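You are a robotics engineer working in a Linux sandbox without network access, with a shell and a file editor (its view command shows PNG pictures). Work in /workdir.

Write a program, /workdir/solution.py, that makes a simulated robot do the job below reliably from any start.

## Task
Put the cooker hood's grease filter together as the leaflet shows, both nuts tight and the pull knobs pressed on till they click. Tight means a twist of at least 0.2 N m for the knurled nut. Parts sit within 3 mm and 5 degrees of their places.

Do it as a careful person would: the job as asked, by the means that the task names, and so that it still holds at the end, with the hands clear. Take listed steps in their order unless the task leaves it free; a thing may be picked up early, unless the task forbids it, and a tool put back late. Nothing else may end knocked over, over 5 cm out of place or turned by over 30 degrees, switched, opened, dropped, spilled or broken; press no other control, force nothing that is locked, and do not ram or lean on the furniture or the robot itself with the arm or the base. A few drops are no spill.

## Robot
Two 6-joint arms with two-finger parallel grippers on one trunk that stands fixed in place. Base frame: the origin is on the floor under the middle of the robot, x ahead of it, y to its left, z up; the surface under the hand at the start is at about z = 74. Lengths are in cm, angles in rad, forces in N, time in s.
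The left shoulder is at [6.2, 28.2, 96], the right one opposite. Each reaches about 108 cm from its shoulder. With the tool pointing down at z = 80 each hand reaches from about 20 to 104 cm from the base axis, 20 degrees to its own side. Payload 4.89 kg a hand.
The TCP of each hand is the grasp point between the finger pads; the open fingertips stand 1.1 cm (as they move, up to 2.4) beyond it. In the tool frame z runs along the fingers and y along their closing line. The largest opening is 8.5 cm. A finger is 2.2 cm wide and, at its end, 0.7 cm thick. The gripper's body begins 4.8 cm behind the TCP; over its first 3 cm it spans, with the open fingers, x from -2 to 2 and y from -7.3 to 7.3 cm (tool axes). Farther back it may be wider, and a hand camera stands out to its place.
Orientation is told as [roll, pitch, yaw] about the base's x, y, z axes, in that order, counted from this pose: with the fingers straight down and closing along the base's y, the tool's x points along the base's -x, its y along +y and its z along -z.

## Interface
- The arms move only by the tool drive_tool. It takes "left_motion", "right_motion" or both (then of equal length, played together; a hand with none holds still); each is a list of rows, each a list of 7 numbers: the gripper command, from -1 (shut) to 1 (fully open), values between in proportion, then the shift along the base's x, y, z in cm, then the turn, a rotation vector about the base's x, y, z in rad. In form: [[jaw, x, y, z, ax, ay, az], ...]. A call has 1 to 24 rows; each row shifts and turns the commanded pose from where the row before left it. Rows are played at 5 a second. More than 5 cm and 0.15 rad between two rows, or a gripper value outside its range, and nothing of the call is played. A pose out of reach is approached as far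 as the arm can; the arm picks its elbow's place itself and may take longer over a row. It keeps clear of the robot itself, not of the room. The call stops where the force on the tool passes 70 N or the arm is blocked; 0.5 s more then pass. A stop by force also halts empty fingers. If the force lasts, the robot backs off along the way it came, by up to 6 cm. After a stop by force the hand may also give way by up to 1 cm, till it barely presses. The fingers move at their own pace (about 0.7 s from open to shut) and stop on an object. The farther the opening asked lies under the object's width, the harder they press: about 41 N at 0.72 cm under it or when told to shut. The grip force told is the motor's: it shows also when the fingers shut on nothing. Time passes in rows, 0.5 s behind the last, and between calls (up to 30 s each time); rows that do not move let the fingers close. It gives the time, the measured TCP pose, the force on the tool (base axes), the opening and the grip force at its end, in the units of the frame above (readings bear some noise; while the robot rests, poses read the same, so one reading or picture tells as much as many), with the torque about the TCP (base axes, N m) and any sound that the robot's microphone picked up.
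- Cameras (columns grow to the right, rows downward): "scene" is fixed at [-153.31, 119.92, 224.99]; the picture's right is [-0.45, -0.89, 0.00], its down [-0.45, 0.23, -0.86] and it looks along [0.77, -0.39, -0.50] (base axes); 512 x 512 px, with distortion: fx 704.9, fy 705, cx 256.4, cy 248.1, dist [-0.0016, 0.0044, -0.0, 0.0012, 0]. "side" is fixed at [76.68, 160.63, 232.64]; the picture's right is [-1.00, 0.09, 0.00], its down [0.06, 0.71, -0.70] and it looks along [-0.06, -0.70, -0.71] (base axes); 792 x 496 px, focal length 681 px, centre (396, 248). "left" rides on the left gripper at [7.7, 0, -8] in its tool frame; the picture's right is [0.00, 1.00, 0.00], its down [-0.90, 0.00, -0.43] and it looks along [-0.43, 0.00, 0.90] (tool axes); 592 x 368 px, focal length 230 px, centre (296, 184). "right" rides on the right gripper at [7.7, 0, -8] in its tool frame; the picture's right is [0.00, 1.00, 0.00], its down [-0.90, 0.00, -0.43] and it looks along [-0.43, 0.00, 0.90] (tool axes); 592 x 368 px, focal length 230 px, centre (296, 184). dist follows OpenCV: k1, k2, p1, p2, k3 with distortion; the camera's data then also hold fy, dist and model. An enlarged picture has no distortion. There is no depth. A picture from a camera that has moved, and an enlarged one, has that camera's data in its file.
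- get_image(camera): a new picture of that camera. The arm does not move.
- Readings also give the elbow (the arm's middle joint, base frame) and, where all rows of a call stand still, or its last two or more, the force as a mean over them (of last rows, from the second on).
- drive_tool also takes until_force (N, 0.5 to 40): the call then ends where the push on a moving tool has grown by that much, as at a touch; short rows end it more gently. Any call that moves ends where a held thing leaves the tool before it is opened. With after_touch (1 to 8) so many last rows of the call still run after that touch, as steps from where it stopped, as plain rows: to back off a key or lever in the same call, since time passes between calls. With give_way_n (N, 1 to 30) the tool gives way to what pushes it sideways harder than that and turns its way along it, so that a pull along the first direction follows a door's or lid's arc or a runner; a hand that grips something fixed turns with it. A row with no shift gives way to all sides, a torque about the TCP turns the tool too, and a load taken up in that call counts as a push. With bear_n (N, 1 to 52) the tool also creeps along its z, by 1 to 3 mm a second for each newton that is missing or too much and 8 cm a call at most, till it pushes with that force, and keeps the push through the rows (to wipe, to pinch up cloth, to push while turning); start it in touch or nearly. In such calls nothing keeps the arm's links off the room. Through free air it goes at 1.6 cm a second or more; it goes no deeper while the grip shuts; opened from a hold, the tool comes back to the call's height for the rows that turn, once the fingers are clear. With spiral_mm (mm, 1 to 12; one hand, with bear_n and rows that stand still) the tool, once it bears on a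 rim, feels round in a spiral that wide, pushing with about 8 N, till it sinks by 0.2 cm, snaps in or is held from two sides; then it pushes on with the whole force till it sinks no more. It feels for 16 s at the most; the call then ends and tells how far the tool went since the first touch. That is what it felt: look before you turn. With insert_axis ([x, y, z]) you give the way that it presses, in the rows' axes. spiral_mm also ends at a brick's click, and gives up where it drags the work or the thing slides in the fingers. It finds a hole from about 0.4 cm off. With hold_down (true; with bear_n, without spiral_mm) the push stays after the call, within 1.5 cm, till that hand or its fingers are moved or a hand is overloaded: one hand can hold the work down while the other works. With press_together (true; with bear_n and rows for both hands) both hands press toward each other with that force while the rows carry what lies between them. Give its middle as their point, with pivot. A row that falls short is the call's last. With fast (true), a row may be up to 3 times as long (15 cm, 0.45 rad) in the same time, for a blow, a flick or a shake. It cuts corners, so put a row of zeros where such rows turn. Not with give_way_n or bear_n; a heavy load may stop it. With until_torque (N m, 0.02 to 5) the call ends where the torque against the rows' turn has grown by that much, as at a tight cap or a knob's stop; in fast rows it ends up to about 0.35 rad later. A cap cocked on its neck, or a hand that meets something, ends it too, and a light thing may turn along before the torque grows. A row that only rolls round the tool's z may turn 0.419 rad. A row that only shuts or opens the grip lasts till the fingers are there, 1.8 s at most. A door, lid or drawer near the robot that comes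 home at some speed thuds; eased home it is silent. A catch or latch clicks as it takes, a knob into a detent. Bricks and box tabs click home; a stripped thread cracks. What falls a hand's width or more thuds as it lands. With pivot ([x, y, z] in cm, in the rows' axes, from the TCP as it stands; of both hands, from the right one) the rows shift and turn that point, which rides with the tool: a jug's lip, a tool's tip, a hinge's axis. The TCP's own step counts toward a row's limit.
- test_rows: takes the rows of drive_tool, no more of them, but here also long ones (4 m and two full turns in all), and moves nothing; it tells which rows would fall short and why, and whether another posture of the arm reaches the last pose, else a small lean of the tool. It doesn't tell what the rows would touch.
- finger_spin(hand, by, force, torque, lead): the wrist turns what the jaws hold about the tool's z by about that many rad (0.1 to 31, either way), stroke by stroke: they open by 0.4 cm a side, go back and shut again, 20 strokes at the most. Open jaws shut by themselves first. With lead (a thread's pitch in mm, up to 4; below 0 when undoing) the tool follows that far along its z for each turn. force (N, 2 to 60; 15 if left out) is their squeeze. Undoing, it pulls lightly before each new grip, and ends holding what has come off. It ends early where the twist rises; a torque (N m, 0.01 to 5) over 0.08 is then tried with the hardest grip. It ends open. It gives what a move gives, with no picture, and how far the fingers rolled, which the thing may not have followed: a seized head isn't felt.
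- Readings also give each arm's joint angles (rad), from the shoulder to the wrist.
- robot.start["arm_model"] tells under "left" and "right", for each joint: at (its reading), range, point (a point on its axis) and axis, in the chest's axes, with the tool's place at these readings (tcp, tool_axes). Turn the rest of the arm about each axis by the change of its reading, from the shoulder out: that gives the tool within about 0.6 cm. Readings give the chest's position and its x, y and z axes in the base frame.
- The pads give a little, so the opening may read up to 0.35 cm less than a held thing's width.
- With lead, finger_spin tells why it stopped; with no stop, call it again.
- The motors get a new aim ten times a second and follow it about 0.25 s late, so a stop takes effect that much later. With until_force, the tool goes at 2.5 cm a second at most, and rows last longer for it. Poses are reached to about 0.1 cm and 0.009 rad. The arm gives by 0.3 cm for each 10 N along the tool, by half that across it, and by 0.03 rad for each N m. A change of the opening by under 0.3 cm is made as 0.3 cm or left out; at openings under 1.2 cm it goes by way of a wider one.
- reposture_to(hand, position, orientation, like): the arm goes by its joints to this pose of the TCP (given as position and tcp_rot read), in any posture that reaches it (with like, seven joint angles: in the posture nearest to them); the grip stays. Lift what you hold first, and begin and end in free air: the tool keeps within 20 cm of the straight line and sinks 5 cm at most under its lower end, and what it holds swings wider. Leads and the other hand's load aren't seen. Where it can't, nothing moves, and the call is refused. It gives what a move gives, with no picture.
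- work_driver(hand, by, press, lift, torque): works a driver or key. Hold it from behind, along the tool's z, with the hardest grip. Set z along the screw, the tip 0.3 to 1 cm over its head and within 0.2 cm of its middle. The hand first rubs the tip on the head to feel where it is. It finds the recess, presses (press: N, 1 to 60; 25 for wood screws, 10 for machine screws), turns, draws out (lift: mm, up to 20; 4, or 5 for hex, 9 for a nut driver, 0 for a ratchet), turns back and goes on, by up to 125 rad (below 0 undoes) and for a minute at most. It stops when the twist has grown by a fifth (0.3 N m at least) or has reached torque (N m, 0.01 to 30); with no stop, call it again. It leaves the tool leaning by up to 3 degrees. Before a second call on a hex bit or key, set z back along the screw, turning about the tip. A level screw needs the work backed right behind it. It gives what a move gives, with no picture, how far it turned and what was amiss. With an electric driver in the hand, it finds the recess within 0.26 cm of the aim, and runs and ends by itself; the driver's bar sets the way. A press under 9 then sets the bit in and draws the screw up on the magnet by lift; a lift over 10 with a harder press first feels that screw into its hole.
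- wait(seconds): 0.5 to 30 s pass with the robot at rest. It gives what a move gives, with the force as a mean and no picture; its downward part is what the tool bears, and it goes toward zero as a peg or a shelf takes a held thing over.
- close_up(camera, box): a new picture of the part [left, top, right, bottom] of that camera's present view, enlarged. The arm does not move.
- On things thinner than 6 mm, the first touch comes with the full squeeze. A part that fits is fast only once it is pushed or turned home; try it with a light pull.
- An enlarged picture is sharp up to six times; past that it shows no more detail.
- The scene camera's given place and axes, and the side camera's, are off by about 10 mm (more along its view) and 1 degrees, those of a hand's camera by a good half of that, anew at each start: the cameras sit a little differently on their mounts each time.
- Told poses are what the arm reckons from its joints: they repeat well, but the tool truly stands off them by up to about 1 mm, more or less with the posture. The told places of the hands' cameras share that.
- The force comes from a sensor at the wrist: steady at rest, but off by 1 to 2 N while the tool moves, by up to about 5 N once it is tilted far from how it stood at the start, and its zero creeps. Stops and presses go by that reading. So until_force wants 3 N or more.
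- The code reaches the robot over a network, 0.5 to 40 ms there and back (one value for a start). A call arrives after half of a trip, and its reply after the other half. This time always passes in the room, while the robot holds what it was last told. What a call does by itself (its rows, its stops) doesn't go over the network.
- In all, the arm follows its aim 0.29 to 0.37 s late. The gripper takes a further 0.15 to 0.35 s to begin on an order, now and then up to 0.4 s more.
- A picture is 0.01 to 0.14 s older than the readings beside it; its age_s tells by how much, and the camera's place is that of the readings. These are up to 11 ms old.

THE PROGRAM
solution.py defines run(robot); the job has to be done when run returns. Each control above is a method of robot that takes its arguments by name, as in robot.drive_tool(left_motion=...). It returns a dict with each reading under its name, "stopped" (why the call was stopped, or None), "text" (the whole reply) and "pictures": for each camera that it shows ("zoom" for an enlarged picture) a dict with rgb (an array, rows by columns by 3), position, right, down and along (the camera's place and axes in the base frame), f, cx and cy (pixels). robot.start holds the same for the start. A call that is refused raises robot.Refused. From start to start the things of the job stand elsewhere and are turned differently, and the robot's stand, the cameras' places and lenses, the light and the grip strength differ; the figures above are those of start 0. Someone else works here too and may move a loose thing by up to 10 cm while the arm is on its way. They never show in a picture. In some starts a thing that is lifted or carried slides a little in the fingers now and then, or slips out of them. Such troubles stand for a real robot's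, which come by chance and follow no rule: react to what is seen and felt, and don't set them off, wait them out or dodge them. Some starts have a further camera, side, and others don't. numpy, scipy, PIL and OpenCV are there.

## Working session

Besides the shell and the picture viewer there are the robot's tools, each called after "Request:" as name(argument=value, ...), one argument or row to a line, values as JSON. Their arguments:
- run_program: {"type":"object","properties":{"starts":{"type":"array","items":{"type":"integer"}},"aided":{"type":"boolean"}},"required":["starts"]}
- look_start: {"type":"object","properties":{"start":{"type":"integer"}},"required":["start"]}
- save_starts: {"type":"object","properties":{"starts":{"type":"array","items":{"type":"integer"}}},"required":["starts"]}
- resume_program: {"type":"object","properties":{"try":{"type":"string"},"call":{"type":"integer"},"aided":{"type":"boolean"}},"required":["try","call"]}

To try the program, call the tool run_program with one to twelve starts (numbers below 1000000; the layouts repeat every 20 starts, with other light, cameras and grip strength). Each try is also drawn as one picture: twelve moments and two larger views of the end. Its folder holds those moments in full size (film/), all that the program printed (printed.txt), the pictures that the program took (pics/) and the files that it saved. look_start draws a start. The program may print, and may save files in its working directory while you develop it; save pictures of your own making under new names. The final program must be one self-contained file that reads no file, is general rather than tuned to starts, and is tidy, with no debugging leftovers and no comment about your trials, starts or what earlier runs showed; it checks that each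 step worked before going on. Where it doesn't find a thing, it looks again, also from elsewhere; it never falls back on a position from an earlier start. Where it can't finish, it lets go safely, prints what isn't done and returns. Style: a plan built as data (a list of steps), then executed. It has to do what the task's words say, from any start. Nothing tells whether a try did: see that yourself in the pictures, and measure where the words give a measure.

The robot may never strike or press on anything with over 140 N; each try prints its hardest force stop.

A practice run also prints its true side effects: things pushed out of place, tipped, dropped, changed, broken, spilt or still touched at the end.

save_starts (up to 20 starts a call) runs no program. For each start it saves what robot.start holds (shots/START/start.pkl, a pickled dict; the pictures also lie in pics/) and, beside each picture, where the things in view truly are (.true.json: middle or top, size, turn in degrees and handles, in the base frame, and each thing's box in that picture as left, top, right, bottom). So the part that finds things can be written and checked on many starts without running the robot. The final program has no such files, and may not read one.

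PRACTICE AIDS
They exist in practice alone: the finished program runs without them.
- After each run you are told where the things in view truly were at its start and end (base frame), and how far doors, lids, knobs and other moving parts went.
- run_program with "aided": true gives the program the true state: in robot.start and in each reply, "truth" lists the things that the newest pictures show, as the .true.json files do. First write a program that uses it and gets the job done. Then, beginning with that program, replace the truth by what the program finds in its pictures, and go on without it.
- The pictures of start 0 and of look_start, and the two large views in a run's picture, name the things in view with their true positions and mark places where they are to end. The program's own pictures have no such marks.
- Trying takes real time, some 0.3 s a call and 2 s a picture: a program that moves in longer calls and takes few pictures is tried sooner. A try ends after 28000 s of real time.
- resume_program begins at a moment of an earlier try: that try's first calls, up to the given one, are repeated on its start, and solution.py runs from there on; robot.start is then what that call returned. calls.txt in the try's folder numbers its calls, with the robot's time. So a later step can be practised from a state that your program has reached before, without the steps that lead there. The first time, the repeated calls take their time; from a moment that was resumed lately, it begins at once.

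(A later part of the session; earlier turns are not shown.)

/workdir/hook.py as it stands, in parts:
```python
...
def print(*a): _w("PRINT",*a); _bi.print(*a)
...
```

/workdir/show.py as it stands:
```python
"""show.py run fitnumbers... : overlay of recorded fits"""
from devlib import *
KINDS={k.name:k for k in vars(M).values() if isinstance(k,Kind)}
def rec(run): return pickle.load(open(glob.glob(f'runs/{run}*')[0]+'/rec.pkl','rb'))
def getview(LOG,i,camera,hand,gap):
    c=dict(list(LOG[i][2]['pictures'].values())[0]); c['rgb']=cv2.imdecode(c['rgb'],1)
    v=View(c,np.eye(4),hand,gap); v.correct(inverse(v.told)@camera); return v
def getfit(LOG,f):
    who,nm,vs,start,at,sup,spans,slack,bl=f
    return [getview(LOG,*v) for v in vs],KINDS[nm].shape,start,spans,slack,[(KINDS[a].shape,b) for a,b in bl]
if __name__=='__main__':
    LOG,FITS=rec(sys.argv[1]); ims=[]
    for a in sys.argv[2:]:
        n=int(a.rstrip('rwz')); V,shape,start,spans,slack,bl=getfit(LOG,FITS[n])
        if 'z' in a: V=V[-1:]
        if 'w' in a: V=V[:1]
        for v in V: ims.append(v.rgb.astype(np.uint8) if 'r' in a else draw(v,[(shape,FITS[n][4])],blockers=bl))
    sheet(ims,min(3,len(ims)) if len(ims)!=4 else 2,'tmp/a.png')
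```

```bash
cd /workdir; grep -n "clamp bar support" runs/013_start0/dev.txt; awk '/baffle at \+8 support/{f=1} f' runs/013_start0/dev.txt | grep -v "test " | cut -c1-330 | awk 'NR<=135'
```

```text
518:PRINT clamp bar support 0.28 off 0.41 [-0.038 -0.069 -0.12  -0.003  0.019 -0.001]
PRINT baffle at +8 support 0.6 off 0.4 [-0.226 -0.     0.118  0.001 -0.023 -0.   ]
491 t=654 play<move<rise r [72.51, 13.65, 88.06] [-0.005, 0.005, -0.012] gap 8.53 F [-0.4, 0.3, -0.7] M [-0.03, -0.04, -0.01]   
492 t=659 play<move<park r [43.93, -47.93, 106.01] [0.0, 0.004, 0.007] gap 8.53 F [0.4, 0.9, -0.6] M [-0.12, 0.09, -0.01]   
494 t=661 play<open_to<pick l [43.97, 48.0, 106.02] [-0.002, 0.005, -0.005] gap 3.77 F [-0.2, -1.2, 0.4] M [0.18, -0.02, -0.02]   
495 t=667 play<move<travel l [58.3, -4.98, 82.64] [0.002, 0.002, -1.564] gap 3.77 F [0.6, -1.1, 0.3] M [0.17, 0.09, -0.01]   
   fit#168 sight bar sup 0.60 d [-0.023, 0.047, 0.0, 0.0, 0.0, 0.001] at [58.395, -4.921, 73.925, 0.0, 0.0, -1.562]
498 t=668 play<move<pick l [58.38, -4.88, 80.61] [0.002, 0.002, -1.564] gap 3.77 F [0.1, -0.9, 0.4] M [0.13, 0.02, -0.01]   
499 t=671 play<feel<pick l [58.41, -4.91, 76.66] [0.002, 0.002, -1.564] gap 3.77 F [0.2, -1.0, 1.0] M [0.15, 0.04, -0.01]   
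   fit#169 sight bar sup 0.53 d [0.001, -0.009, 0.0, 0.0, 0.0, -0.001] at [58.386, -4.923, 73.925, 0.0, 0.0, -1.563]
502 t=672 play<move<pick l [58.41, -4.91, 76.66] [0.002, 0.002, -1.564] gap 3.77 F [0.2, -0.7, 1.1] M [0.11, 0.04, 0.0]   
503 t=674 play<open_to<pick l [58.4, -4.91, 76.66] [0.002, 0.002, -1.564] gap 2.2 F [-0.4, -1.2, 1.9] M [0.42, 0.03, 0.07]   
504 t=678 play<move<travel l [72.6, 9.7, 83.37] [0.002, 0.0, -1.583] gap 2.2 F [-0.1, -1.4, -1.0] M [0.19, -0.03, -0.02]   
   fit#170 look_at_grip bar sup 0.43 d [0.019, -0.048, -0.053, -0.002, -0.011, 0.001] at [72.557, 9.664, 80.582, 0.0, -0.011, -1.582]
   fit#171 locate_frame frame sup 0.62 d [0.019, -0.017, -0.004, 0.0, 0.0, -0.001] at [72.523, 5.623, 73.921, 0.0, 0.0, -0.013]
507 t=680 play<move<travel l [72.61, 5.66, 82.17] [-0.003, 0.011, -1.583] gap 2.2 F [0.1, -1.1, -0.7] M [0.16, 0.02, -0.01]   
   fit#172 look_at_grip bar sup 0.45 d [0.02, 0.031, -0.012, -0.0, -0.0, -0.0] at [72.584, 5.635, 79.369, -0.005, -0.0, -1.582]
   fit#173 locate_frame frame sup 0.50 d [0.046, -0.008, 0.013, 0.0, 0.0, 0.001] at [72.569, 5.614, 73.938, 0.0, 0.0, -0.012]
510 t=681 play<move<settle l [72.61, 5.66, 82.17] [-0.003, 0.011, -1.583] gap 2.2 F [-0.1, -0.7, -0.5] M [0.11, -0.01, 0.0]   
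511 t=687 play<feel<insert l [72.6, 5.63, 79.17] [0.004, 0.002, -1.58] gap 2.2 F [-0.8, -0.9, 1.8] M [0.27, 0.03, 0.03] stopped in row 22 (left hand): the force on the tool changed by as much as was asked; the commanded pose now l {'stopped in row 22 (left hand)': "the force on the tool changed by as much as was asked; the comma
512 t=689 play<open_to<release l [72.61, 5.62, 79.17] [-0.002, 0.014, -1.588] gap 2.64 F [0.2, -1.3, 0.2] M [0.18, 0.04, -0.01]   
513 t=691 play<release<perform l [72.58, 5.63, 83.96] [-0.002, 0.014, -1.588] gap 2.64 F [0.2, -1.1, -0.1] M [0.17, 0.04, -0.02]   
514 t=694 play<open_to<check l [72.58, 5.63, 83.96] [-0.002, 0.014, -1.588] gap 8.53 F [0.4, -1.4, 0.0] M [0.21, 0.06, -0.03]   
515 t=695 play<move<check l [72.58, 5.64, 85.09] [0.002, 0.002, -1.59] gap 8.53 F [0.1, -0.9, 0.0] M [0.13, 0.02, -0.02]   
   fit#174 locate_frame frame sup 0.56 d [-0.026, -0.004, 0.008, 0.0, 0.0, -0.001] at [72.543, 5.61, 73.933, 0.0, 0.0, -0.013]
   fit#175 check bar sup 0.28 d [-0.038, -0.069, -0.12, -0.003, 0.019, -0.001] at [72.611, 5.571, 76.313, -0.003, 0.019, 1.556]
PRINT clamp bar support 0.28 off 0.41 [-0.038 -0.069 -0.12  -0.003  0.019 -0.001]
518 t=697 play<move<rise l [72.55, 5.64, 87.93] [0.002, 0.002, -1.588] gap 8.53 F [0.4, -0.7, -0.3] M [0.12, 0.08, -0.03]   
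519 t=701 play<move<park l [43.99, 47.97, 105.94] [0.002, 0.002, 0.0] gap 8.53 F [0.5, -1.7, 0.5] M [0.25, 0.08, -0.02]   
521 t=704 play<open_to<pick r [43.93, -47.9, 105.99] [0.0, 0.004, 0.007] gap 4.23 F [0.7, 0.6, -0.1] M [-0.09, 0.13, -0.01]   
522 t=708 play<move<travel r [89.0, -37.3, 82.81] [0.0, 0.004, 0.007] gap 4.23 F [0.8, -0.5, 0.1] M [0.08, 0.12, 0.0]   
   fit#176 sight nut sup 0.63 d [-0.022, 0.053, 0.0, 0.0, 0.0, 0.0] at [89.028, -37.405, 74.037, 0.0, 0.0, 0.0]
525 t=710 play<move<pick r [89.0, -37.3, 80.86] [0.0, 0.004, 0.007] gap 4.23 F [0.2, -0.2, -0.5] M [0.04, 0.04, 0.01]   
526 t=713 play<feel<pick r [89.03, -37.34, 76.87] [0.0, 0.004, 0.007] gap 4.23 F [0.6, -0.1, 0.1] M [0.03, 0.1, -0.01]   
   fit#177 sight nut sup 0.61 d [-0.023, 0.001, 0.0, 0.0, 0.0, 0.0] at [89.005, -37.404, 74.037, 0.0, 0.0, 0.0]
529 t=714 play<move<pick r [89.03, -37.34, 76.86] [0.0, 0.004, -0.002] gap 4.23 F [0.6, -0.5, -0.1] M [0.09, 0.11, 0.0]   
530 t=716 play<open_to<pick r [89.03, -37.34, 76.85] [0.0, 0.004, -0.002] gap 2.52 F [0.2, -0.6, 0.1] M [0.11, 0.04, 0.0]   
531 t=720 play<move<travel r [68.37, -7.77, 83.25] [-0.002, 0.002, -0.011] gap 2.52 F [0.2, -0.6, -1.3] M [0.09, 0.02, 0.0]   
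   fit#178 look_at_grip nut sup 0.60 d [-0.071, -0.024, 0.154, -0.0, -0.005, 0.0] at [68.279, -7.798, 80.591, -0.002, -0.003, -0.011]
   fit#179 locate_frame frame sup 0.46 d [-0.045, 0.01, 0.043, 0.0, 0.0, -0.0] at [72.498, 5.621, 74.079, 0.0, 0.0, -0.013]
534 t=722 play<move<travel r [72.41, -7.84, 82.16] [-0.002, 0.002, -0.011] gap 2.52 F [0.8, 0.3, 0.2] M [-0.04, 0.14, 0.01]   
   fit#180 look_at_grip nut sup 0.56 d [0.005, -0.006, -0.015, -0.0, -0.002, -0.0] at [72.324, -7.874, 79.486, -0.002, -0.005, -0.011]
   fit#181 locate_frame frame sup 0.65 d [0.036, 0.004, 0.052, 0.0, 0.0, -0.0] at [72.535, 5.625, 74.089, 0.0, 0.0, -0.013]
537 t=724 play<move<settle r [72.41, -7.84, 82.17] [-0.002, 0.002, -0.011] gap 2.52 F [0.9, 0.2, 0.1] M [-0.03, 0.15, 0.02]   
538 t=725 play<move<settle r [72.45, -7.75, 82.16] [-0.002, 0.002, -0.011] gap 2.52 F [0.9, -0.2, -0.2] M [0.03, 0.15, 0.01]   
539 t=727 play<feel<insert r [72.44, -7.8, 81.67] [-0.002, 0.002, -0.011] gap 2.52 F [0.6, 0.1, -0.2] M [-0.12, 0.16, 0.02] stopped in row 7 (right hand): the force on the tool changed by as much as was asked; the commanded pose now l {'stopped in row 7 (right hand)': "the force on the tool changed by as much as was asked; the c
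540 t=728 play<move<insert r [72.45, -7.75, 83.01] [0.003, 0.011, -0.019] gap 2.52 F [1.3, -0.5, -0.6] M [0.07, 0.19, -0.01]   
541 t=730 play<move<travel r [68.49, -7.78, 83.26] [0.003, 0.011, -0.019] gap 2.52 F [0.4, 0.2, -1.2] M [-0.01, 0.08, 0.01]   
   fit#182 look_at_grip nut sup 0.61 d [0.015, 0.026, -0.02, -0.001, -0.002, 0.0] at [68.395, -7.773, 80.568, 0.001, 0.001, -0.019]
   fit#183 locate_frame frame sup 0.46 d [-0.033, 0.02, 0.038, 0.0, 0.0, 0.0] at [72.502, 5.645, 74.075, 0.0, 0.0, -0.013]
544 t=733 play<move<travel r [72.44, -7.83, 82.2] [0.003, 0.011, -0.019] gap 2.52 F [0.1, 0.0, -0.1] M [0.01, 0.02, 0.02]   
   fit#184 look_at_grip nut sup 0.60 d [0.004, 0.005, -0.01, -0.001, -0.002, -0.0] at [72.35, -7.818, 79.498, 0.0, -0.0, -0.019]
   fit#185 locate_frame frame sup 0.65 d [0.019, 0.012, 0.044, 0.0, 0.0, 0.0] at [72.521, 5.657, 74.08, 0.0, 0.0, -0.013]
547 t=734 play<move<settle r [72.44, -7.83, 82.19] [0.003, 0.011, -0.01] gap 2.52 F [-0.1, -0.3, -0.4] M [0.06, -0.02, 0.01]   
548 t=737 play<feel<insert r [72.43, -7.86, 80.89] [0.003, 0.011, -0.01] gap 2.52 F [1.0, -0.3, -2.4] M [0.04, 0.09, 0.0] stopped in row 11 (right hand): the force on the tool changed by as much as was asked; the commanded pose now  {'stopped in row 11 (right hand)': "the force on the tool changed by as much as was asked; the co
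549 t=804 screw_tight<perform<run r [72.42, -7.8, 80.8] [-0.011, -0.002, -2.262] gap 3.8 F [0.2, -0.5, -0.4] M [0.1, 0.04, -0.01]  {'fingers rolled': 17.977, 'strokes': 7} TEXT t: 804.0 | left_position: [44.02, 47.95, 105.94] | left_tcp_rot: [0.002, 0.002, -0.002] | left_ft_force: [0.6, -1.0, -0.6] | left_mean force: [0.45, -0.8
550 t=870 screw_tight<perform<run r [72.25, -7.82, 80.63] [-0.012, -0.004, -2.26] gap 3.83 F [0.7, -0.6, 0.3] M [0.1, 0.12, 0.01]  {'fingers rolled': 15.708, 'strokes': 6} TEXT t: 870.5 | left_position: [44.02, 47.95, 105.94] | left_tcp_rot: [0.002, 0.002, -0.002] | left_ft_force: [0.5, -1.0, 0.1] | left_mean force: [0.52, -1.0,
551 t=920 screw_tight<perform<run r [72.22, -7.75, 80.55] [-0.002, 0.016, -1.162] gap 3.83 F [0.5, -0.2, 0.0] M [0.04, 0.08, 0.02] the twist at the wrist rose to the torque asked for {'fingers rolled': 8.412, 'strokes': 5} TEXT t: 920.1 | left_position: [44.02, 47.95, 105.94] | left_tcp_rot: [0.002, 0.002, -0.002] | left_ft_forc
552 t=922 play<open_to<release r [72.22, -7.75, 80.55] [-0.002, 0.016, -1.162] gap 3.04 F [0.5, -0.3, -0.2] M [0.05, 0.08, 0.01]   
553 t=924 play<release<screw_tight r [72.23, -7.75, 85.37] [-0.002, 0.016, -1.162] gap 3.04 F [0.8, -0.6, -0.4] M [0.09, 0.13, -0.02]   
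554 t=927 play<open_to<check r [72.23, -7.75, 85.37] [-0.002, 0.016, -1.162] gap 8.53 F [0.8, -0.7, -0.4] M [0.1, 0.14, -0.02]   
555 t=929 play<move<check r [72.3, -7.84, 86.39] [0.0, -0.002, -0.011] gap 8.53 F [0.6, -0.1, 0.4] M [0.03, 0.1, 0.0]   
   fit#186 locate_frame frame sup 0.62 d [-0.042, 0.086, 0.018, 0.0, 0.0, -0.004] at [72.48, 5.743, 74.055, 0.0, 0.0, -0.017]
   fit#187 check nut sup 0.72 d [-0.004, -0.004, -0.105, 0.001, 0.0, -0.0] at [72.245, -7.759, 77.45, 0.001, 0.0, -0.017]
PRINT nut at -13.5 support 0.72 off 0.11 [-0.004 -0.004 -0.105  0.001  0.    -0.   ]
566 t=931 play<move<rise r [72.29, -7.85, 88.04] [0.002, -0.002, -0.012] gap 8.53 F [0.5, -0.6, -0.6] M [0.1, 0.08, -0.02]   
567 t=936 play<move<park r [43.93, -48.01, 105.93] [-0.002, -0.002, -0.003] gap 8.53 F [0.8, 0.1, -0.5] M [0.0, 0.12, 0.0]   
585 t=939 play<open_to<pick r [43.95, -48.0, 105.93] [-0.002, -0.002, -0.003] gap 4.23 F [0.7, -0.2, -0.3] M [0.05, 0.1, 0.0]   
586 t=944 play<move<travel r [92.0, -12.07, 83.03] [-0.002, -0.246, 0.0] gap 4.23 F [0.7, -0.7, 0.3] M [0.09, 0.11, 0.01]   
   fit#188 sight nut sup 0.59 d [-0.067, 0.011, 0.0, 0.0, 0.0, 0.0] at [92.585, -12.056, 74.037, 0.0, 0.0, 0.0]
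589 t=946 play<move<pick r [91.99, -12.05, 81.01] [-0.002, -0.246, 0.0] gap 4.23 F [0.5, -0.6, 0.4] M [0.1, 0.1, 0.01]   
590 t=949 play<feel<pick r [92.01, -12.06, 77.08] [-0.002, -0.248, 0.0] gap 4.23 F [0.4, -1.0, -0.4] M [0.16, 0.05, 0.04]   
   fit#189 sight nut sup 0.70 d [0.034, 0.005, 0.0, 0.0, 0.0, 0.0] at [92.62, -12.051, 74.037, 0.0, 0.0, 0.0]
593 t=950 play<move<pick r [92.0, -12.06, 77.08] [-0.002, -0.246, 0.0] gap 4.23 F [0.3, -1.1, 0.0] M [0.18, 0.04, 0.04]   
594 t=952 play<open_to<pick r [92.01, -12.06, 77.08] [-0.002, -0.248, 0.0] gap 2.61 F [0.7, -1.4, 2.8] M [0.19, 0.06, 0.03]   
596 t=956 play<move<travel r [57.33, 0.64, 80.61] [0.0, -0.252, 0.0] gap 2.61 F [0.1, -0.7, -0.6] M [0.11, 0.02, 0.01]   
597 t=961 play<feel<set_down r [57.35, 0.6, 77.05] [0.0, -0.252, 0.0] gap 2.61 F [1.1, -1.2, 1.0] M [0.19, 0.17, 0.03] stopped in row 21 (right hand): the force on the tool changed by as much as was asked; the commanded pose now  {'stopped in row 21 (right hand)': "the force on the tool changed by as much as was asked; the comma
598 t=964 play<open_to<release r [57.35, 0.6, 77.05] [0.0, -0.252, 0.0] gap 3.07 F [0.9, -1.3, 1.0] M [0.19, 0.18, 0.03]   
599 t=966 play<release<set_down r [57.31, 0.61, 81.83] [0.0, -0.252, 0.0] gap 3.07 F [1.1, -0.2, 0.0] M [0.03, 0.16, -0.01]   
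600 t=967 play<move<rise r [57.32, 0.59, 88.02] [0.0, -0.252, 0.0] gap 3.07 F [-0.3, -0.5, -0.5] M [0.06, -0.04, -0.01]   
601 t=972 play<move<park r [43.89, -47.97, 105.97] [0.001, 0.002, 0.003] gap 3.07 F [0.2, 0.0, -0.4] M [0.01, 0.05, 0.02]   
603 t=974 play<open_to<pick l [44.02, 47.95, 105.94] [0.002, 0.002, -0.002] gap 4.23 F [-0.3, -1.1, 0.5] M [0.17, -0.02, -0.02]   
604 t=979 play<move<travel l [57.98, 0.59, 82.63] [0.002, 0.002, -0.002] gap 4.23 F [0.0, -1.1, 0.2] M [0.16, 0.03, -0.01]   
   fit#190 sight nut sup 0.89 d [0.023, 0.014, 0.0, 0.0, 0.0, 0.0] at [57.957, 0.554, 73.925, 0.0, 0.0, 0.0]
607 t=980 play<move<pick l [57.97, 0.56, 80.69] [0.002, 0.002, -0.002] gap 4.23 F [-0.4, -0.9, 0.8] M [0.14, -0.04, -0.02]   
608 t=983 play<feel<pick l [57.99, 0.54, 76.72] [0.002, 0.002, -0.002] gap 4.23 F [-0.1, -1.3, 0.8] M [0.2, 0.01, -0.02]   
   fit#191 sight nut sup 0.77 d [0.011, 0.011, 0.0, 0.0, 0.0, 0.0] at [57.968, 0.565, 73.925, 0.0, 0.0, 0.0]
611 t=984 play<move<pick l [57.99, 0.54, 76.72] [0.002, 0.002, -0.002] gap 4.23 F [-0.1, -1.0, 1.0] M [0.16, 0.0, -0.01]   
612 t=987 play<open_to<pick l [57.99, 0.54, 76.73] [0.002, 0.002, -0.002] gap 2.61 F [0.2, -1.1, 0.9] M [0.16, 0.02, -0.01]   
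613 t=990 play<move<travel l [68.73, 19.28, 83.36] [0.003, 0.002, -0.019] gap 2.61 F [0.0, -1.7, -0.4] M [0.25, 0.01, -0.03]   
   fit#192 look_at_grip nut sup 0.69 d [-0.039, -0.028, 0.026, 0.001, -0.003, -0.0] at [68.669, 19.261, 80.581, 0.004, -0.001, -0.019]
   fit#193 locate_frame frame sup 0.52 d [-0.045, -0.059, 0.022, 0.0, 0.0, 0.001] at [72.434, 5.685, 73.947, 0.0, 0.0, -0.016]
616 t=992 play<move<travel l [72.68, 19.18, 82.14] [0.002, 0.002, -0.019] gap 2.61 F [-0.1, -0.9, 0.8] M [0.14, -0.01, -0.01]   
   fit#194 look_at_grip nut sup 0.67 d [0.025, -0.017, 0.004, 0.0, 0.003, -0.0] at [72.644, 19.142, 79.365, 0.003, 0.002, -0.019]
   fit#195 locate_frame frame sup 0.63 d [0.028, 0.011, 0.011, 0.0, 0.0, -0.001] at [72.463, 5.695, 73.936, 0.0, 0.0, -0.017]
619 t=994 play<move<settle l [72.74, 19.24, 82.14] [0.002, 0.002, -0.019] gap 2.61 F [-0.1, -1.5, 1.1] M [0.22, 0.0, -0.02]   
620 t=996 play<feel<insert l [72.72, 19.23, 80.79] [0.002, 0.002, -0.019] gap 2.61 F [0.1, -1.2, 0.6] M [0.12, 0.02, 0.0] stopped in row 11 (left hand): the force on the tool changed by as much as was asked; the commanded pose now l {'stopped in row 11 (left hand)': "the force on the tool changed by as much as was asked; the com
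621 t=1063 screw_tight<perform<run l [72.71, 19.19, 80.58] [-0.012, -0.002, -2.796] gap 3.89 F [-0.3, -1.1, 0.2] M [0.17, -0.04, -0.03]  {'fingers rolled': 18.5, 'strokes': 7} TEXT t: 1063.2 | left_position: [72.71, 19.19, 80.58] | left_tcp_rot: [-0.012, -0.002, -2.796] | left_ft_force: [-0.3, -1.1, 0.2] | left_mean force: [-0.1
622 t=1149 screw_tight<perform<run l [72.7, 19.21, 80.55] [0.018, 0.01, -1.084] gap 3.92 F [0.2, -0.5, 0.4] M [0.07, 0.05, -0.02]  {'fingers rolled': 10.856, 'strokes': 9} TEXT t: 1148.9 | left_position: [72.7, 19.21, 80.55] | left_tcp_rot: [0.018, 0.01, -1.084] | left_ft_force: [0.2, -0.5, 0.4] | left_mean force: [0.27, -0.65, 
623 t=1177 screw_tight<perform<run l [72.68, 19.24, 80.54] [0.019, -0.007, -0.241] gap 3.83 F [0.0, -0.6, 0.5] M [0.1, 0.02, -0.03] the twist at the wrist rose to the torque asked for {'fingers rolled': 1.763, 'strokes': 4} TEXT t: 1177.1 | left_position: [72.68, 19.24, 80.54] | left_tcp_rot: [0.019, -0.007, -0.241] | left_ft_fo
624 t=1179 play<open_to<release l [72.68, 19.24, 80.54] [0.019, -0.007, -0.241] gap 3.04 F [0.1, -0.7, 0.4] M [0.1, 0.02, -0.02]   
625 t=1181 play<release<screw_tight l [72.66, 19.26, 85.37] [0.019, -0.007, -0.241] gap 3.04 F [0.0, -1.1, 0.3] M [0.17, 0.01, -0.03]   
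626 t=1184 play<open_to<check l [72.66, 19.26, 85.37] [0.019, -0.007, -0.241] gap 8.53 F [-0.3, -1.2, 0.7] M [0.18, -0.02, -0.02]   
627 t=1185 play<move<check l [72.68, 19.18, 86.22] [0.002, -0.002, -0.012] gap 8.53 F [-0.2, -0.7, 0.3] M [0.11, -0.02, -0.03]   
   fit#196 locate_frame frame sup 0.67 d [0.012, 0.068, 0.007, 0.0, 0.0, -0.001] at [72.476, 5.763, 73.932, 0.0, 0.0, -0.018]
   fit#197 check nut sup 0.73 d [0.027, 0.003, -0.02, 0.001, 0.0, -0.0] at [72.742, 19.264, 77.412, 0.001, 0.0, -0.018]
PRINT nut at +13.5 support 0.73 off 0.03 [ 0.027  0.003 -0.02   0.001  0.    -0.   ]
631 t=1188 play<open_to<pick l [72.68, 19.18, 86.23] [0.002, -0.002, -0.012] gap 4.44 F [-0.1, -0.7, 0.3] M [0.12, -0.01, -0.03]   
632 t=1191 play<move<travel l [81.2, 41.82, 83.31] [0.0, 0.0, 0.003] gap 4.44 F [-0.1, -1.4, 0.3] M [0.21, 0.0, -0.03]   
   fit#198 sight knob sup 0.58 d [-0.038, 0.005, 0.0, 0.0, 0.0, 0.0] at [81.195, 41.882, 73.925, 0.0, 0.0, 0.0]
635 t=1192 play<move<pick l [81.19, 41.82, 81.29] [0.0, 0.0, 0.003] gap 4.44 F [0.6, -1.3, 0.8] M [0.19, 0.1, -0.02]   
636 t=1195 play<feel<pick l [81.17, 41.88, 77.37] [0.0, 0.0, 0.003] gap 4.44 F [0.2, -0.9, 0.5] M [0.13, 0.04, -0.02]   
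   fit#199 sight knob sup 0.61 d [0.006, 0.004, 0.0, 0.0, 0.0, 0.0] at [81.201, 41.887, 73.925, 0.0, 0.0, 0.0]
639 t=1196 play<move<pick l [81.18, 41.86, 77.3] [0.0, 0.0, 0.003] gap 4.44 F [-0.6, -1.1, 0.5] M [0.17, -0.07, -0.02]   
640 t=1199 play<open_to<pick l [81.18, 41.86, 77.3] [0.0, 0.0, 0.003] gap 2.75 F [-0.1, -1.2, 1.0] M [0.17, -0.02, -0.02]   
641 t=1203 play<move<travel l [68.31, -0.13, 83.82] [-0.002, 0.002, -0.012] gap 2.75 F [0.0, -0.4, 0.5] M [0.08, 0.02, -0.02]   
   fit#200 look_at_grip knob sup 0.47 d [0.037, -0.009, -0.042, 0.0, 0.003, -0.0] at [68.361, -0.147, 80.403, -0.002, 0.005, -0.012]
   fit#201 locate_frame frame sup 0.48 d [0.005, -0.008, -0.013, 0.0, 0.0, 0.0] at [72.481, 5.755, 73.912, 0.0, 0.0, -0.018]
644 t=1206 play<move<travel l [72.29, -0.18, 82.34] [-0.005, -0.004, -0.021] gap 2.75 F [0.1, -0.9, 0.7] M [0.15, 0.03, -0.01]   
   fit#202 look_at_grip knob sup 0.49 d [-0.029, -0.035, 0.005, -0.0, -0.001, 0.0] at [72.332, -0.242, 78.929, -0.005, -0.002, -0.021]
   fit#203 locate_frame frame sup 0.64 d [-0.01, -0.021, 0.013, 0.0, 0.0, 0.0] at [72.47, 5.734, 73.938, 0.0, 0.0, -0.017]
647 t=1207 play<move<settle l [72.29, -0.17, 82.35] [-0.005, -0.004, -0.021] gap 2.75 F [0.2, -1.1, 0.6] M [0.17, 0.05, -0.01]   
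648 t=1208 play<move<settle l [72.37, -0.23, 82.35] [-0.005, -0.004, -0.021] gap 2.75 F [-0.1, -0.7, 0.6] M [0.11, -0.01, -0.01]   
649 t=1209 play<move<settle l [72.23, -0.29, 82.32] [-0.005, -0.004, -0.021] gap 2.75 F [0.0, -0.7, 0.6] M [0.11, 0.02, -0.02]   
650 t=1210 play<move<settle l [72.26, -0.18, 82.34] [-0.005, -0.004, -0.021] gap 2.75 F [0.6, -0.5, 0.3] M [0.09, 0.1, -0.02]   
651 t=1212 play<move<settle l [72.35, -0.2, 82.34] [-0.005, -0.004, -0.021] gap 2.75 F [0.0, -0.7, -0.1] M [0.12, 0.02, -0.02]   
652 t=1214 play<feel<insert l [72.42, -0.23, 80.9] [0.0, 0.002, -0.021] gap 2.75 F [0.5, -1.0, 1.8] M [0.13, 0.01, -0.01] stopped in row 12 (left hand): the force on the tool changed by as much as was asked; the commanded pose now l {'stopped in row 12 (left hand)': "the force on the tool changed by as much as was asked; the com
653 t=1219 play<press_home<perform l [72.58, -0.3, 79.84] [0.002, -0.01, -0.019] gap 2.75 F [-7.3, 4.9, 49.5] M [0.39, 0.3, 0.0]  {'heard': 'snap'} TEXT t: 1219.2 | left_position: [72.58, -0.3, 79.84] | left_tcp_rot: [0.002, -0.01, -0.019] | left_ft_force: [-7.3, 4.9, 49.5] | left_mean force: [-6.08, 3.9, 41.26] | left_moment: [
654 t=1222 play<open_to<release l [72.58, -0.29, 79.84] [0.003, -0.01, -0.019] gap 3.28 F [-0.3, -1.1, 0.3] M [0.16, -0.02, -0.02]   
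655 t=1224 play<release<press_home l [72.36, -0.27, 81.99] [0.002, 0.0, -0.019] gap 3.25 F [0.0, -0.8, 0.3] M [0.13, 0.0, -0.04]   
656 t=1227 play<open_to<check l [72.36, -0.27, 81.99] [0.002, 0.0, -0.019] gap 8.53 F [-0.1, -0.5, 0.6] M [0.1, -0.01, -0.04]   
657 t=1228 play<move<check l [72.34, -0.26, 86.83] [0.002, 0.0, -0.019] gap 8.53 F [0.6, -0.7, 0.6] M [0.12, 0.1, -0.04]   
   fit#204 locate_frame frame sup 0.62 d [-0.021, 0.001, -0.004, 0.0, 0.0, -0.0] at [72.449, 5.736, 73.921, 0.0, 0.0, -0.018]
   fit#205 check knob sup 0.56 d [0.106, -0.031, -0.021, 0.003, 0.0, 0.0] at [72.449, -0.296, 77.4, 0.003, 0.0, -0.018]
PRINT knob at -6 support 0.56 off 0.11 [ 0.106 -0.031 -0.021  0.003  0.     0.   ]
661 t=1231 play<open_to<pick l [72.34, -0.26, 86.82] [0.002, 0.0, -0.012] gap 4.44 F [0.5, -1.0, 0.7] M [0.17, 0.08, -0.04]   
```

View /workdir/runs/013_start0/film.png

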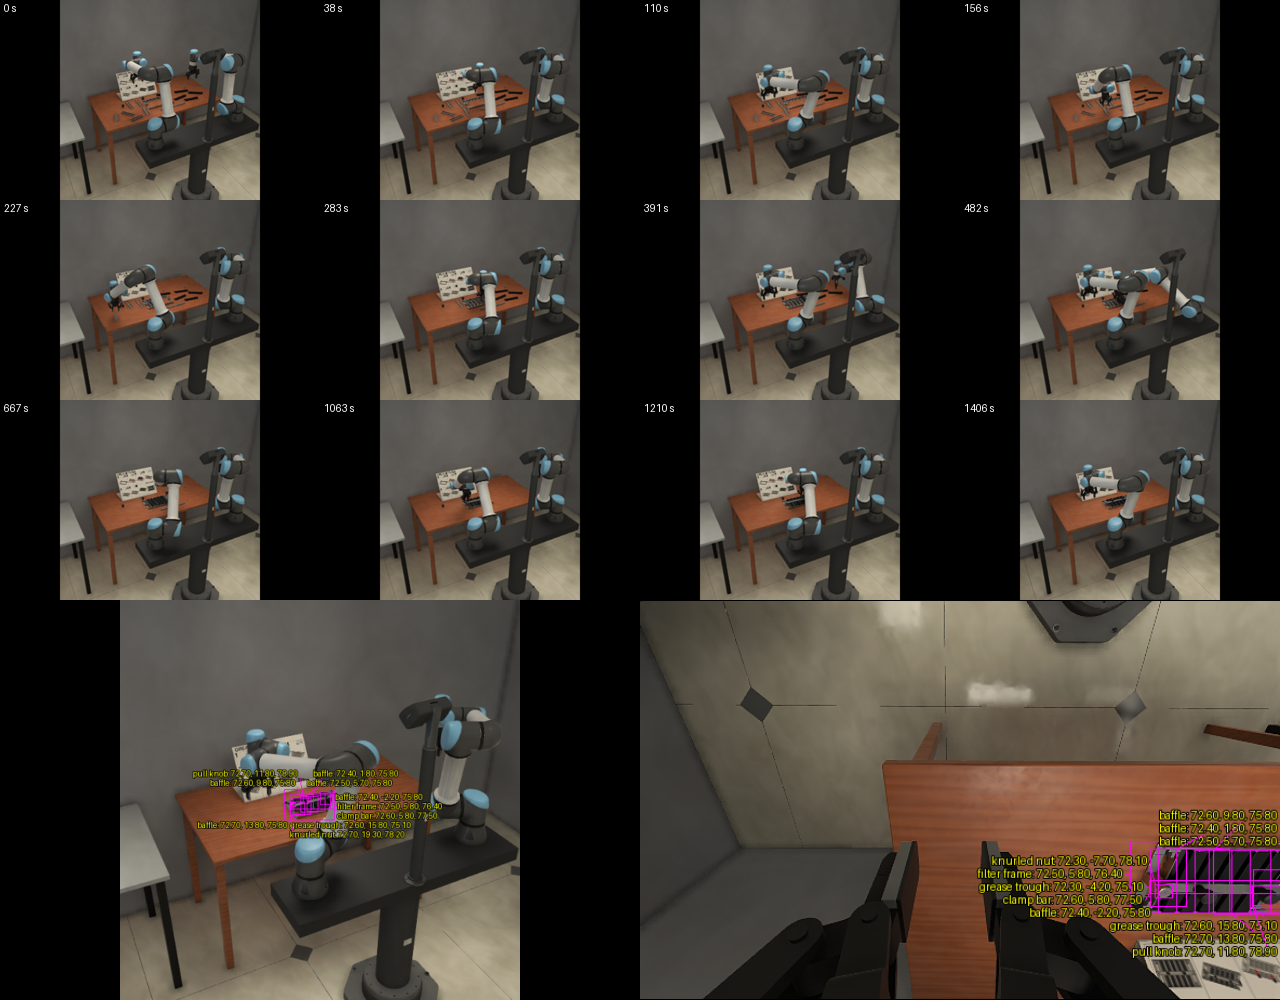

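```bash
cd /workdir && python3 - <<'E'
from show import *
LOG,FITS=rec('013')
import re
for i in (549,550,551,621,622,623,652,653,654,655):
    t=LOG[i][2]['text'].split('\n'); print(i,[l for l in t if not l.startswith(('left','right','chest','t:'))])
E
awk '/knob at -6 support/{f=1} f' runs/013_start0/dev.txt | grep -v "test " | grep -E "feel|fit#|PRINT|press" | cut -c1-170 | tail -48
```

```text
549 ['fingers rolled: 17.977', 'strokes: 7']
550 ['fingers rolled: 15.708', 'strokes: 6']
551 ['fingers rolled: 8.412', 'strokes: 5', 'stopped: the twist at the wrist rose to the torque asked for']
621 ['fingers rolled: 18.5', 'strokes: 7']
622 ['fingers rolled: 10.856', 'strokes: 9']
623 ['fingers rolled: 1.763', 'strokes: 4', 'stopped: the twist at the wrist rose to the torque asked for']
652 ["stopped in row 12 (left hand): the force on the tool changed by as much as was asked; the commanded pose now lies on the row's line, as far along as the tool got"]
653 ['heard: snap']
654 []
655 []
   fit#211 locate_frame frame sup 0.61 d [-0.005, 0.015, 0.002, 0.0, 0.0, 0.0] at [72.462, 5.75, 73.927, 0.0, 0.0, -0.017]
678 t=1251 play<feel<insert l [72.56, 11.75, 81.57] [-0.002, -0.005, -0.016] gap 2.75 F [-0.2, -1.1, 0.7] M [0.16, -0.02, -0.01] stopped in row 9 (left hand): the force o
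   fit#212 look_at_grip knob sup 0.50 d [0.0, -0.005, 0.008, 0.0, -0.003, 0.0] at [68.502, 11.774, 80.424, 0.001, 0.003, -0.016]
   fit#213 locate_frame frame sup 0.53 d [-0.002, -0.03, 0.005, 0.0, 0.0, 0.0] at [72.46, 5.72, 73.93, 0.0, 0.0, -0.017]
   fit#214 look_at_grip knob sup 0.49 d [-0.004, -0.011, 0.006, 0.001, 0.003, -0.0] at [72.525, 11.733, 78.949, 0.002, 0.004, -0.016]
   fit#215 locate_frame frame sup 0.60 d [0.005, 0.024, 0.001, 0.0, 0.0, 0.0] at [72.466, 5.744, 73.926, 0.0, 0.0, -0.017]
688 t=1262 play<feel<insert l [72.58, 11.81, 81.58] [-0.004, -0.007, -0.016] gap 2.75 F [1.0, -1.4, 1.3] M [0.09, 0.0, -0.02] stopped in row 9 (left hand): the force on t
   fit#216 look_at_grip knob sup 0.51 d [0.033, -0.009, 0.004, -0.001, -0.002, -0.0] at [68.541, 11.824, 80.393, 0.001, 0.004, -0.015]
   fit#217 locate_frame frame sup 0.53 d [0.018, -0.002, 0.02, 0.0, 0.0, 0.0] at [72.483, 5.742, 73.945, 0.0, 0.0, -0.017]
   fit#218 look_at_grip knob sup 0.48 d [-0.009, 0.021, -0.013, 0.001, 0.002, -0.0] at [72.559, 11.755, 78.95, 0.001, 0.004, -0.015]
   fit#219 locate_frame frame sup 0.61 d [0.005, 0.002, 0.016, 0.0, 0.0, -0.001] at [72.488, 5.744, 73.941, 0.0, 0.0, -0.017]
697 t=1272 play<feel<insert l [72.61, 11.76, 81.54] [0.0, 0.002, -0.015] gap 2.75 F [0.6, -1.1, 0.6] M [0.15, 0.03, -0.01] stopped in row 8 (left hand): the force on the 
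   fit#220 look_at_grip knob sup 0.50 d [-0.0, -0.055, 0.012, -0.0, -0.002, -0.0] at [68.531, 11.778, 80.433, -0.002, -0.005, -0.024]
   fit#221 locate_frame frame sup 0.55 d [-0.035, -0.026, 0.013, 0.0, 0.0, -0.0] at [72.452, 5.718, 73.938, 0.0, 0.0, -0.017]
   fit#222 look_at_grip knob sup 0.49 d [-0.024, 0.053, -0.056, -0.001, 0.001, 0.0] at [72.509, 11.772, 78.916, -0.003, -0.004, -0.024]
   fit#223 locate_frame frame sup 0.62 d [0.009, 0.03, -0.011, 0.0, 0.0, 0.001] at [72.462, 5.748, 73.914, 0.0, 0.0, -0.017]
706 t=1281 play<feel<insert l [72.45, 11.72, 81.66] [-0.003, -0.007, -0.024] gap 2.75 F [0.0, -0.7, 1.3] M [0.12, -0.01, -0.03] stopped in row 8 (left hand): the force on
   fit#224 look_at_grip knob sup 0.53 d [0.023, -0.012, 0.029, 0.001, -0.003, -0.0] at [68.508, 11.821, 80.475, 0.001, 0.0, -0.009]
   fit#225 locate_frame frame sup 0.54 d [-0.011, -0.004, 0.013, 0.0, 0.0, -0.0] at [72.451, 5.744, 73.938, 0.0, 0.0, -0.017]
   fit#226 look_at_grip knob sup 0.47 d [-0.013, -0.003, -0.014, 0.0, 0.003, 0.0] at [72.515, 11.738, 78.991, 0.001, 0.004, -0.017]
   fit#227 locate_frame frame sup 0.60 d [0.016, -0.007, 0.011, 0.0, 0.0, -0.0] at [72.466, 5.738, 73.936, 0.0, 0.0, -0.017]
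716 t=1292 play<feel<insert l [72.64, 11.81, 81.54] [0.0, 0.002, -0.017] gap 2.75 F [0.1, -1.6, 0.3] M [0.2, 0.03, -0.04] stopped in row 9 (left hand): the force on the t
   fit#228 look_at_grip knob sup 0.49 d [0.022, -0.006, 0.039, -0.0, -0.002, 0.0] at [68.568, 11.84, 80.451, -0.002, -0.008, -0.017]
   fit#229 locate_frame frame sup 0.54 d [-0.002, -0.005, 0.009, 0.0, 0.0, -0.0] at [72.464, 5.732, 73.934, 0.0, 0.0, -0.017]
   fit#230 look_at_grip knob sup 0.48 d [0.02, -0.0, -0.004, 0.0, 0.001, -0.0] at [72.607, 11.779, 78.947, -0.002, -0.007, -0.019]
   fit#231 locate_frame frame sup 0.60 d [0.036, 0.003, 0.007, 0.0, 0.0, 0.001] at [72.5, 5.735, 73.932, 0.0, 0.0, -0.017]
725 t=1302 play<feel<insert l [72.44, 11.78, 81.69] [-0.004, -0.009, -0.018] gap 2.75 F [0.8, -1.7, 1.2] M [0.19, -0.06, -0.02] stopped in row 8 (left hand): the force on
PRINT knob at +6: the knob does not go in
729 t=1311 play<feel<set_down l [57.78, 0.54, 77.36] [0.003, 0.0, 0.0] gap 2.75 F [0.3, -0.7, 1.4] M [0.09, 0.02, -0.01] stopped in row 21 (left hand): the force on the t
   fit#232 sight knob sup 0.70 d [0.028, -0.026, 0.0, 0.0, 0.0, 0.0] at [57.803, 0.533, 73.925, 0.0, 0.0, 0.0]
760 t=1357 play<feel<pick l [57.86, 0.64, 77.34] [0.0, 0.0, 0.0] gap 4.41 F [0.2, -1.0, 1.2] M [0.17, 0.04, -0.02]   
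   fit#233 sight knob sup 0.61 d [-0.007, 0.006, 0.0, 0.0, 0.0, 0.0] at [57.796, 0.539, 73.925, 0.0, 0.0, 0.0]
   fit#234 look_at_grip knob sup 0.48 d [0.015, -0.023, -0.017, -0.001, 0.002, -0.0] at [68.524, 11.9, 80.448, -0.003, 0.004, -0.009]
   fit#235 locate_frame frame sup 0.55 d [0.08, -0.073, 0.018, 0.0, 0.0, -0.003] at [72.441, 5.733, 73.943, 0.0, 0.0, -0.017]
   fit#236 look_at_grip knob sup 0.49 d [-0.008, 0.002, -0.029, 0.001, 0.002, -0.0] at [72.533, 11.712, 78.919, -0.001, 0.005, -0.017]
   fit#237 locate_frame frame sup 0.61 d [0.01, 0.015, -0.014, 0.0, 0.0, 0.001] at [72.451, 5.747, 73.911, 0.0, 0.0, -0.017]
774 t=1372 play<feel<insert l [72.62, 11.75, 81.47] [-0.002, -0.002, -0.017] gap 2.75 F [0.2, -1.1, 0.5] M [0.18, 0.03, -0.03] stopped in row 9 (left hand): the force on 
   fit#238 look_at_grip knob sup 0.49 d [0.024, -0.021, 0.022, 0.0, -0.001, 0.0] at [68.493, 11.841, 80.461, -0.001, 0.002, -0.017]
   fit#239 locate_frame frame sup 0.54 d [-0.024, -0.008, 0.006, 0.0, 0.0, 0.001] at [72.427, 5.74, 73.931, 0.0, 0.0, -0.016]
   fit#240 look_at_grip knob sup 0.48 d [-0.011, -0.007, -0.004, -0.0, 0.0, -0.0] at [72.519, 11.744, 78.927, 0.005, -0.006, -0.018]
   fit#241 locate_frame frame sup 0.61 d [0.032, 0.0, 0.006, 0.0, 0.0, -0.0] at [72.459, 5.739, 73.931, 0.0, 0.0, -0.016]
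787 t=1387 play<feel<insert l [72.6, 11.71, 80.97] [0.004, -0.009, -0.018] gap 2.75 F [0.0, -1.4, 2.3] M [0.21, -0.03, -0.02] stopped in row 12 (left hand): the force on 
788 t=1391 play<press_home<perform l [72.77, 11.73, 79.89] [0.003, -0.021, -0.017] gap 2.73 F [-7.8, 3.4, 50.2] M [0.26, 0.27, -0.08]  {'heard': 'snap'} TEXT t: 1391.3 | 
790 t=1396 play<release<press_home l [72.57, 11.74, 82.19] [0.0, -0.009, -0.019] gap 3.28 F [-0.2, -1.1, 0.5] M [0.17, -0.01, -0.04]   
   fit#242 locate_frame frame sup 0.65 d [-0.004, -0.006, -0.005, 0.0, 0.0, -0.0] at [72.455, 5.734, 73.92, 0.0, 0.0, -0.017]
   fit#243 check knob sup 0.50 d [0.108, -0.025, 0.022, 0.003, 0.0, 0.0] at [72.663, 11.706, 77.442, 0.003, 0.0, -0.017]
PRINT knob at +6 support 0.5 off 0.12 [ 0.108 -0.025  0.022  0.003  0.     0.   ]
PRINT The filter is assembled.
```

```bash
cd /workdir && awk '/baffle at \+8 support/{exit} 1' runs/013_start0/dev.txt | grep -E "feel<insert|locate_frame|PRINT|open_to<release" | awk '/locate_frame/{printf "   frame %s %s\n",$14,$15; next} {print substr($0,1,150)}' | uniq | awk '/frame/{printf "%s",$0; next} {print "\n" $0}' | grep -v '^$'
```

```text
   frame [72.517, 4.972,   frame [72.515, 4.96,
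97 t=143 play<feel<insert l [69.42, 15.06, 77.46] [0.0, 0.002, -0.01] gap 2.81 F [-0.6, -0.5, 1.1] M [0.09, -0.09, 0.01] stopped in row 19 (left hand)
98 t=145 play<open_to<release l [69.42, 15.06, 77.46] [0.0, 0.002, -0.01] gap 3.28 F [-0.6, -0.2, 0.6] M [0.02, -0.07, 0.0]   
   frame [72.517, 4.974,
PRINT trough at +10 support 0.47 off 0.09 [-0.078  0.039  0.006  0.001 -0.    -0.   ]
   frame [72.517, 4.967,   frame [72.523, 4.986,
122 t=176 play<feel<insert l [72.7, 11.02, 77.46] [-0.002, -0.002, -0.01] gap 2.81 F [-0.3, -0.2, 0.6] M [0.03, -0.11, 0.0] stopped in row 19 (left ha
123 t=178 play<open_to<release l [72.69, 11.02, 77.47] [-0.002, -0.002, -0.019] gap 3.28 F [-0.4, -0.5, -0.2] M [0.09, -0.06, 0.0]   
   frame [72.532, 5.196,
PRINT trough at +6 support 0.51 off 0.1 [ 0.042 -0.008  0.058 -0.002  0.003 -0.   ]
   frame [72.544, 5.164,   frame [72.541, 5.159,
149 t=212 play<feel<insert l [72.55, 7.26, 77.45] [0.003, 0.0, -0.01] gap 2.81 F [-0.8, -0.1, 1.4] M [0.06, -0.12, 0.02] stopped in row 19 (left hand)
150 t=214 play<open_to<release l [72.57, 7.19, 77.45] [0.003, 0.0, -0.01] gap 3.28 F [-0.3, -0.6, 0.4] M [0.09, -0.03, -0.01]   
   frame [72.544, 5.406,
PRINT trough at +2 support 0.53 off 0.12 [-0.044  0.001  0.062 -0.004  0.006 -0.001]
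   frame [72.521, 5.4,   frame [72.535, 5.413,
174 t=249 play<feel<insert l [72.55, 3.43, 77.5] [0.0, 0.0, -0.014] gap 2.81 F [-1.2, -0.2, 2.0] M [0.04, 0.0, -0.01] stopped in row 19 (left hand): t
175 t=251 play<open_to<release l [72.55, 3.42, 77.5] [0.006, 0.007, -0.014] gap 3.28 F [-1.0, -0.7, 0.8] M [0.11, -0.12, 0.01]   
   frame [72.55, 5.453,
PRINT trough at -2 support 0.52 off 0.06 [-0.024 -0.017  0.021  0.003 -0.001 -0.003]
   frame [72.538, 5.41,   frame [72.556, 5.407,
204 t=290 play<feel<insert l [72.46, -0.59, 77.46] [0.0, 0.0, -0.009] gap 2.81 F [-0.5, -0.9, 1.3] M [0.17, -0.09, 0.0] stopped in row 19 (left hand):
205 t=292 play<open_to<release l [72.46, -0.6, 77.5] [0.001, 0.0, -0.009] gap 3.28 F [-0.3, -1.0, 1.4] M [0.09, -0.03, 0.0]   
   frame [72.561, 5.419,
PRINT trough at -6 support 0.51 off 0.08 [ 0.029 -0.065  0.013  0.001 -0.001  0.001]
   frame [72.544, 5.424,   frame [72.539, 5.446,
229 t=324 play<feel<insert l [69.26, -4.47, 77.46] [0.002, 0.003, -0.009] gap 2.81 F [-0.4, -0.3, 0.7] M [0.09, -0.07, 0.01] stopped in row 19 (left h
230 t=326 play<open_to<release l [69.24, -4.5, 77.48] [0.002, 0.003, -0.009] gap 3.28 F [-0.7, -0.7, 0.5] M [0.11, -0.1, -0.01]   
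   frame [72.56, 5.608,
PRINT trough at -10 support 0.48 off 0.05 [ 0.005  0.003  0.003  0.004 -0.004  0.004]
   frame [72.478, 5.652,   frame [72.497, 5.673,
256 t=363 play<feel<insert r [72.53, -2.28, 79.11] [0.002, 0.005, -0.015] gap 2.81 F [0.5, -0.4, -0.2] M [0.01, 0.17, 0.01] stopped in row 9 (right ha
   frame [72.503, 5.67,   frame [72.498, 5.685,
266 t=376 play<feel<insert r [72.5, -2.28, 78.4] [-0.002, 0.008, -0.014] gap 2.81 F [0.5, -0.3, -0.1] M [0.03, 0.09, 0.01] stopped in row 14 (right ha
267 t=378 play<open_to<release r [72.51, -2.29, 78.4] [0.003, 0.018, -0.014] gap 3.19 F [0.7, 0.1, -0.1] M [-0.02, 0.11, 0.0]   
   frame [72.507, 5.663,
PRINT baffle at -8 support 0.63 off 0.43 [-0.225  0.052  0.151  0.    -0.024 -0.002]
   frame [72.48, 5.649,   frame [72.501, 5.689,
291 t=409 play<feel<insert r [72.66, 1.71, 79.11] [-0.002, 0.014, -0.014] gap 2.81 F [-0.8, 0.1, -0.3] M [0.01, 0.03, 0.0] stopped in row 9 (right han
   frame [72.509, 5.658,   frame [72.524, 5.691,
305 t=426 play<feel<insert r [72.57, 1.73, 78.3] [0.003, 0.007, -0.014] gap 2.81 F [0.4, 0.0, 1.2] M [0.0, -0.08, 0.03] stopped in row 14 (right hand)
306 t=428 play<open_to<release r [72.54, 1.73, 78.28] [0.003, 0.016, -0.012] gap 3.19 F [-0.6, 0.9, 0.2] M [-0.12, 0.01, 0.0]   
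   frame [72.527, 5.643,
PRINT baffle at -4 support 0.64 off 0.42 [-0.221  0.059  0.142  0.    -0.023  0.   ]
   frame [72.498, 5.639,   frame [72.49, 5.659,
335 t=464 play<feel<insert r [72.71, 5.66, 79.12] [0.0, 0.012, -0.012] gap 2.81 F [-0.3, -0.4, 0.5] M [0.07, 0.06, 0.01] stopped in row 10 (right hand
   frame [72.493, 5.64,   frame [72.488, 5.632,
344 t=474 play<feel<insert r [72.74, 5.61, 79.17] [0.002, 0.019, -0.012] gap 2.81 F [-0.9, -0.2, 0.0] M [0.03, 0.05, -0.02] stopped in row 8 (right ha
   frame [72.497, 5.626,   frame [72.48, 5.629,
353 t=484 play<feel<insert r [72.77, 5.63, 79.19] [-0.005, 0.018, -0.012] gap 2.81 F [-0.6, -1.0, -0.6] M [0.13, 0.04, 0.0] stopped in row 9 (right ha
   frame [72.507, 5.652,   frame [72.498, 5.645,
364 t=498 play<feel<insert r [72.53, 5.63, 78.31] [-0.003, 0.007, -0.005] gap 2.81 F [0.2, 0.1, 0.5] M [0.03, 0.0, -0.03] stopped in row 14 (right han
365 t=500 play<open_to<release r [72.55, 5.63, 78.31] [-0.007, 0.019, -0.005] gap 3.19 F [0.0, -0.6, 0.2] M [0.08, 0.01, 0.0]   
   frame [72.502, 5.646,
PRINT baffle at +0 support 0.64 off 0.36 [-0.231 -0.01   0.127 -0.001 -0.016  0.006]
   frame [72.481, 5.629,   frame [72.512, 5.64,
389 t=531 play<feel<insert r [72.75, 9.69, 79.21] [0.007, 0.019, -0.015] gap 2.81 F [-1.2, 0.4, 0.9] M [-0.05, -0.03, 0.0] stopped in row 9 (right han
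   frame [72.5, 5.636,   frame [72.493, 5.623,
403 t=548 play<feel<insert r [72.59, 9.64, 78.27] [0.002, 0.004, -0.009] gap 2.81 F [0.5, -0.4, 0.2] M [0.05, 0.07, -0.01] stopped in row 14 (right ha
404 t=550 play<open_to<release r [72.6, 9.63, 78.29] [0.005, 0.011, -0.009] gap 3.19 F [-0.4, -0.6, -0.2] M [0.1, -0.04, 0.0]   
   frame [72.495, 5.666,
PRINT baffle at +4 support 0.63 off 0.41 [-0.228 -0.008  0.143  0.002 -0.021  0.005]
   frame [72.499, 5.623,   frame [72.486, 5.65,
432 t=585 play<feel<insert r [72.75, 13.69, 79.05] [0.0, 0.007, -0.007] gap 2.81 F [-0.6, 0.2, -0.1] M [-0.01, 0.06, -0.01] stopped in row 10 (right h
   frame [72.498, 5.643,   frame [72.491, 5.654,
441 t=595 play<feel<insert r [72.8, 13.65, 79.17] [0.0, 0.017, -0.01] gap 2.81 F [0.0, -0.5, 0.5] M [0.07, 0.06, 0.01] stopped in row 9 (right hand): 
   frame [72.497, 5.635,   frame [72.477, 5.657,
450 t=606 play<feel<insert r [72.71, 13.72, 78.98] [-0.004, 0.007, -0.012] gap 2.81 F [0.2, -0.8, -0.8] M [0.12, 0.18, 0.02] stopped in row 11 (right 
   frame [72.533, 5.614,   frame [72.522, 5.658,
461 t=618 play<feel<insert r [72.74, 13.58, 79.0] [0.0, 0.014, -0.011] gap 2.81 F [0.4, 0.1, -1.2] M [0.04, 0.16, -0.04] stopped in row 9 (right hand)
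   frame [72.496, 5.618,   frame [72.5, 5.657,
475 t=633 play<feel<insert r [72.71, 13.68, 78.95] [0.007, 0.003, -0.012] gap 2.81 F [0.3, -0.1, -0.4] M [0.02, 0.13, 0.03] stopped in row 11 (right h
   frame [72.48, 5.621,   frame [72.495, 5.657,
484 t=644 play<feel<insert r [72.74, 13.63, 78.37] [0.007, 0.016, -0.012] gap 2.81 F [0.3, -0.5, 0.8] M [0.04, -0.03, 0.0] stopped in row 14 (right ha
485 t=646 play<open_to<release r [72.75, 13.63, 78.36] [0.004, 0.028, -0.012] gap 3.19 F [0.2, -0.5, -0.5] M [0.07, 0.05, 0.0]   
   frame [72.504, 5.64,
```

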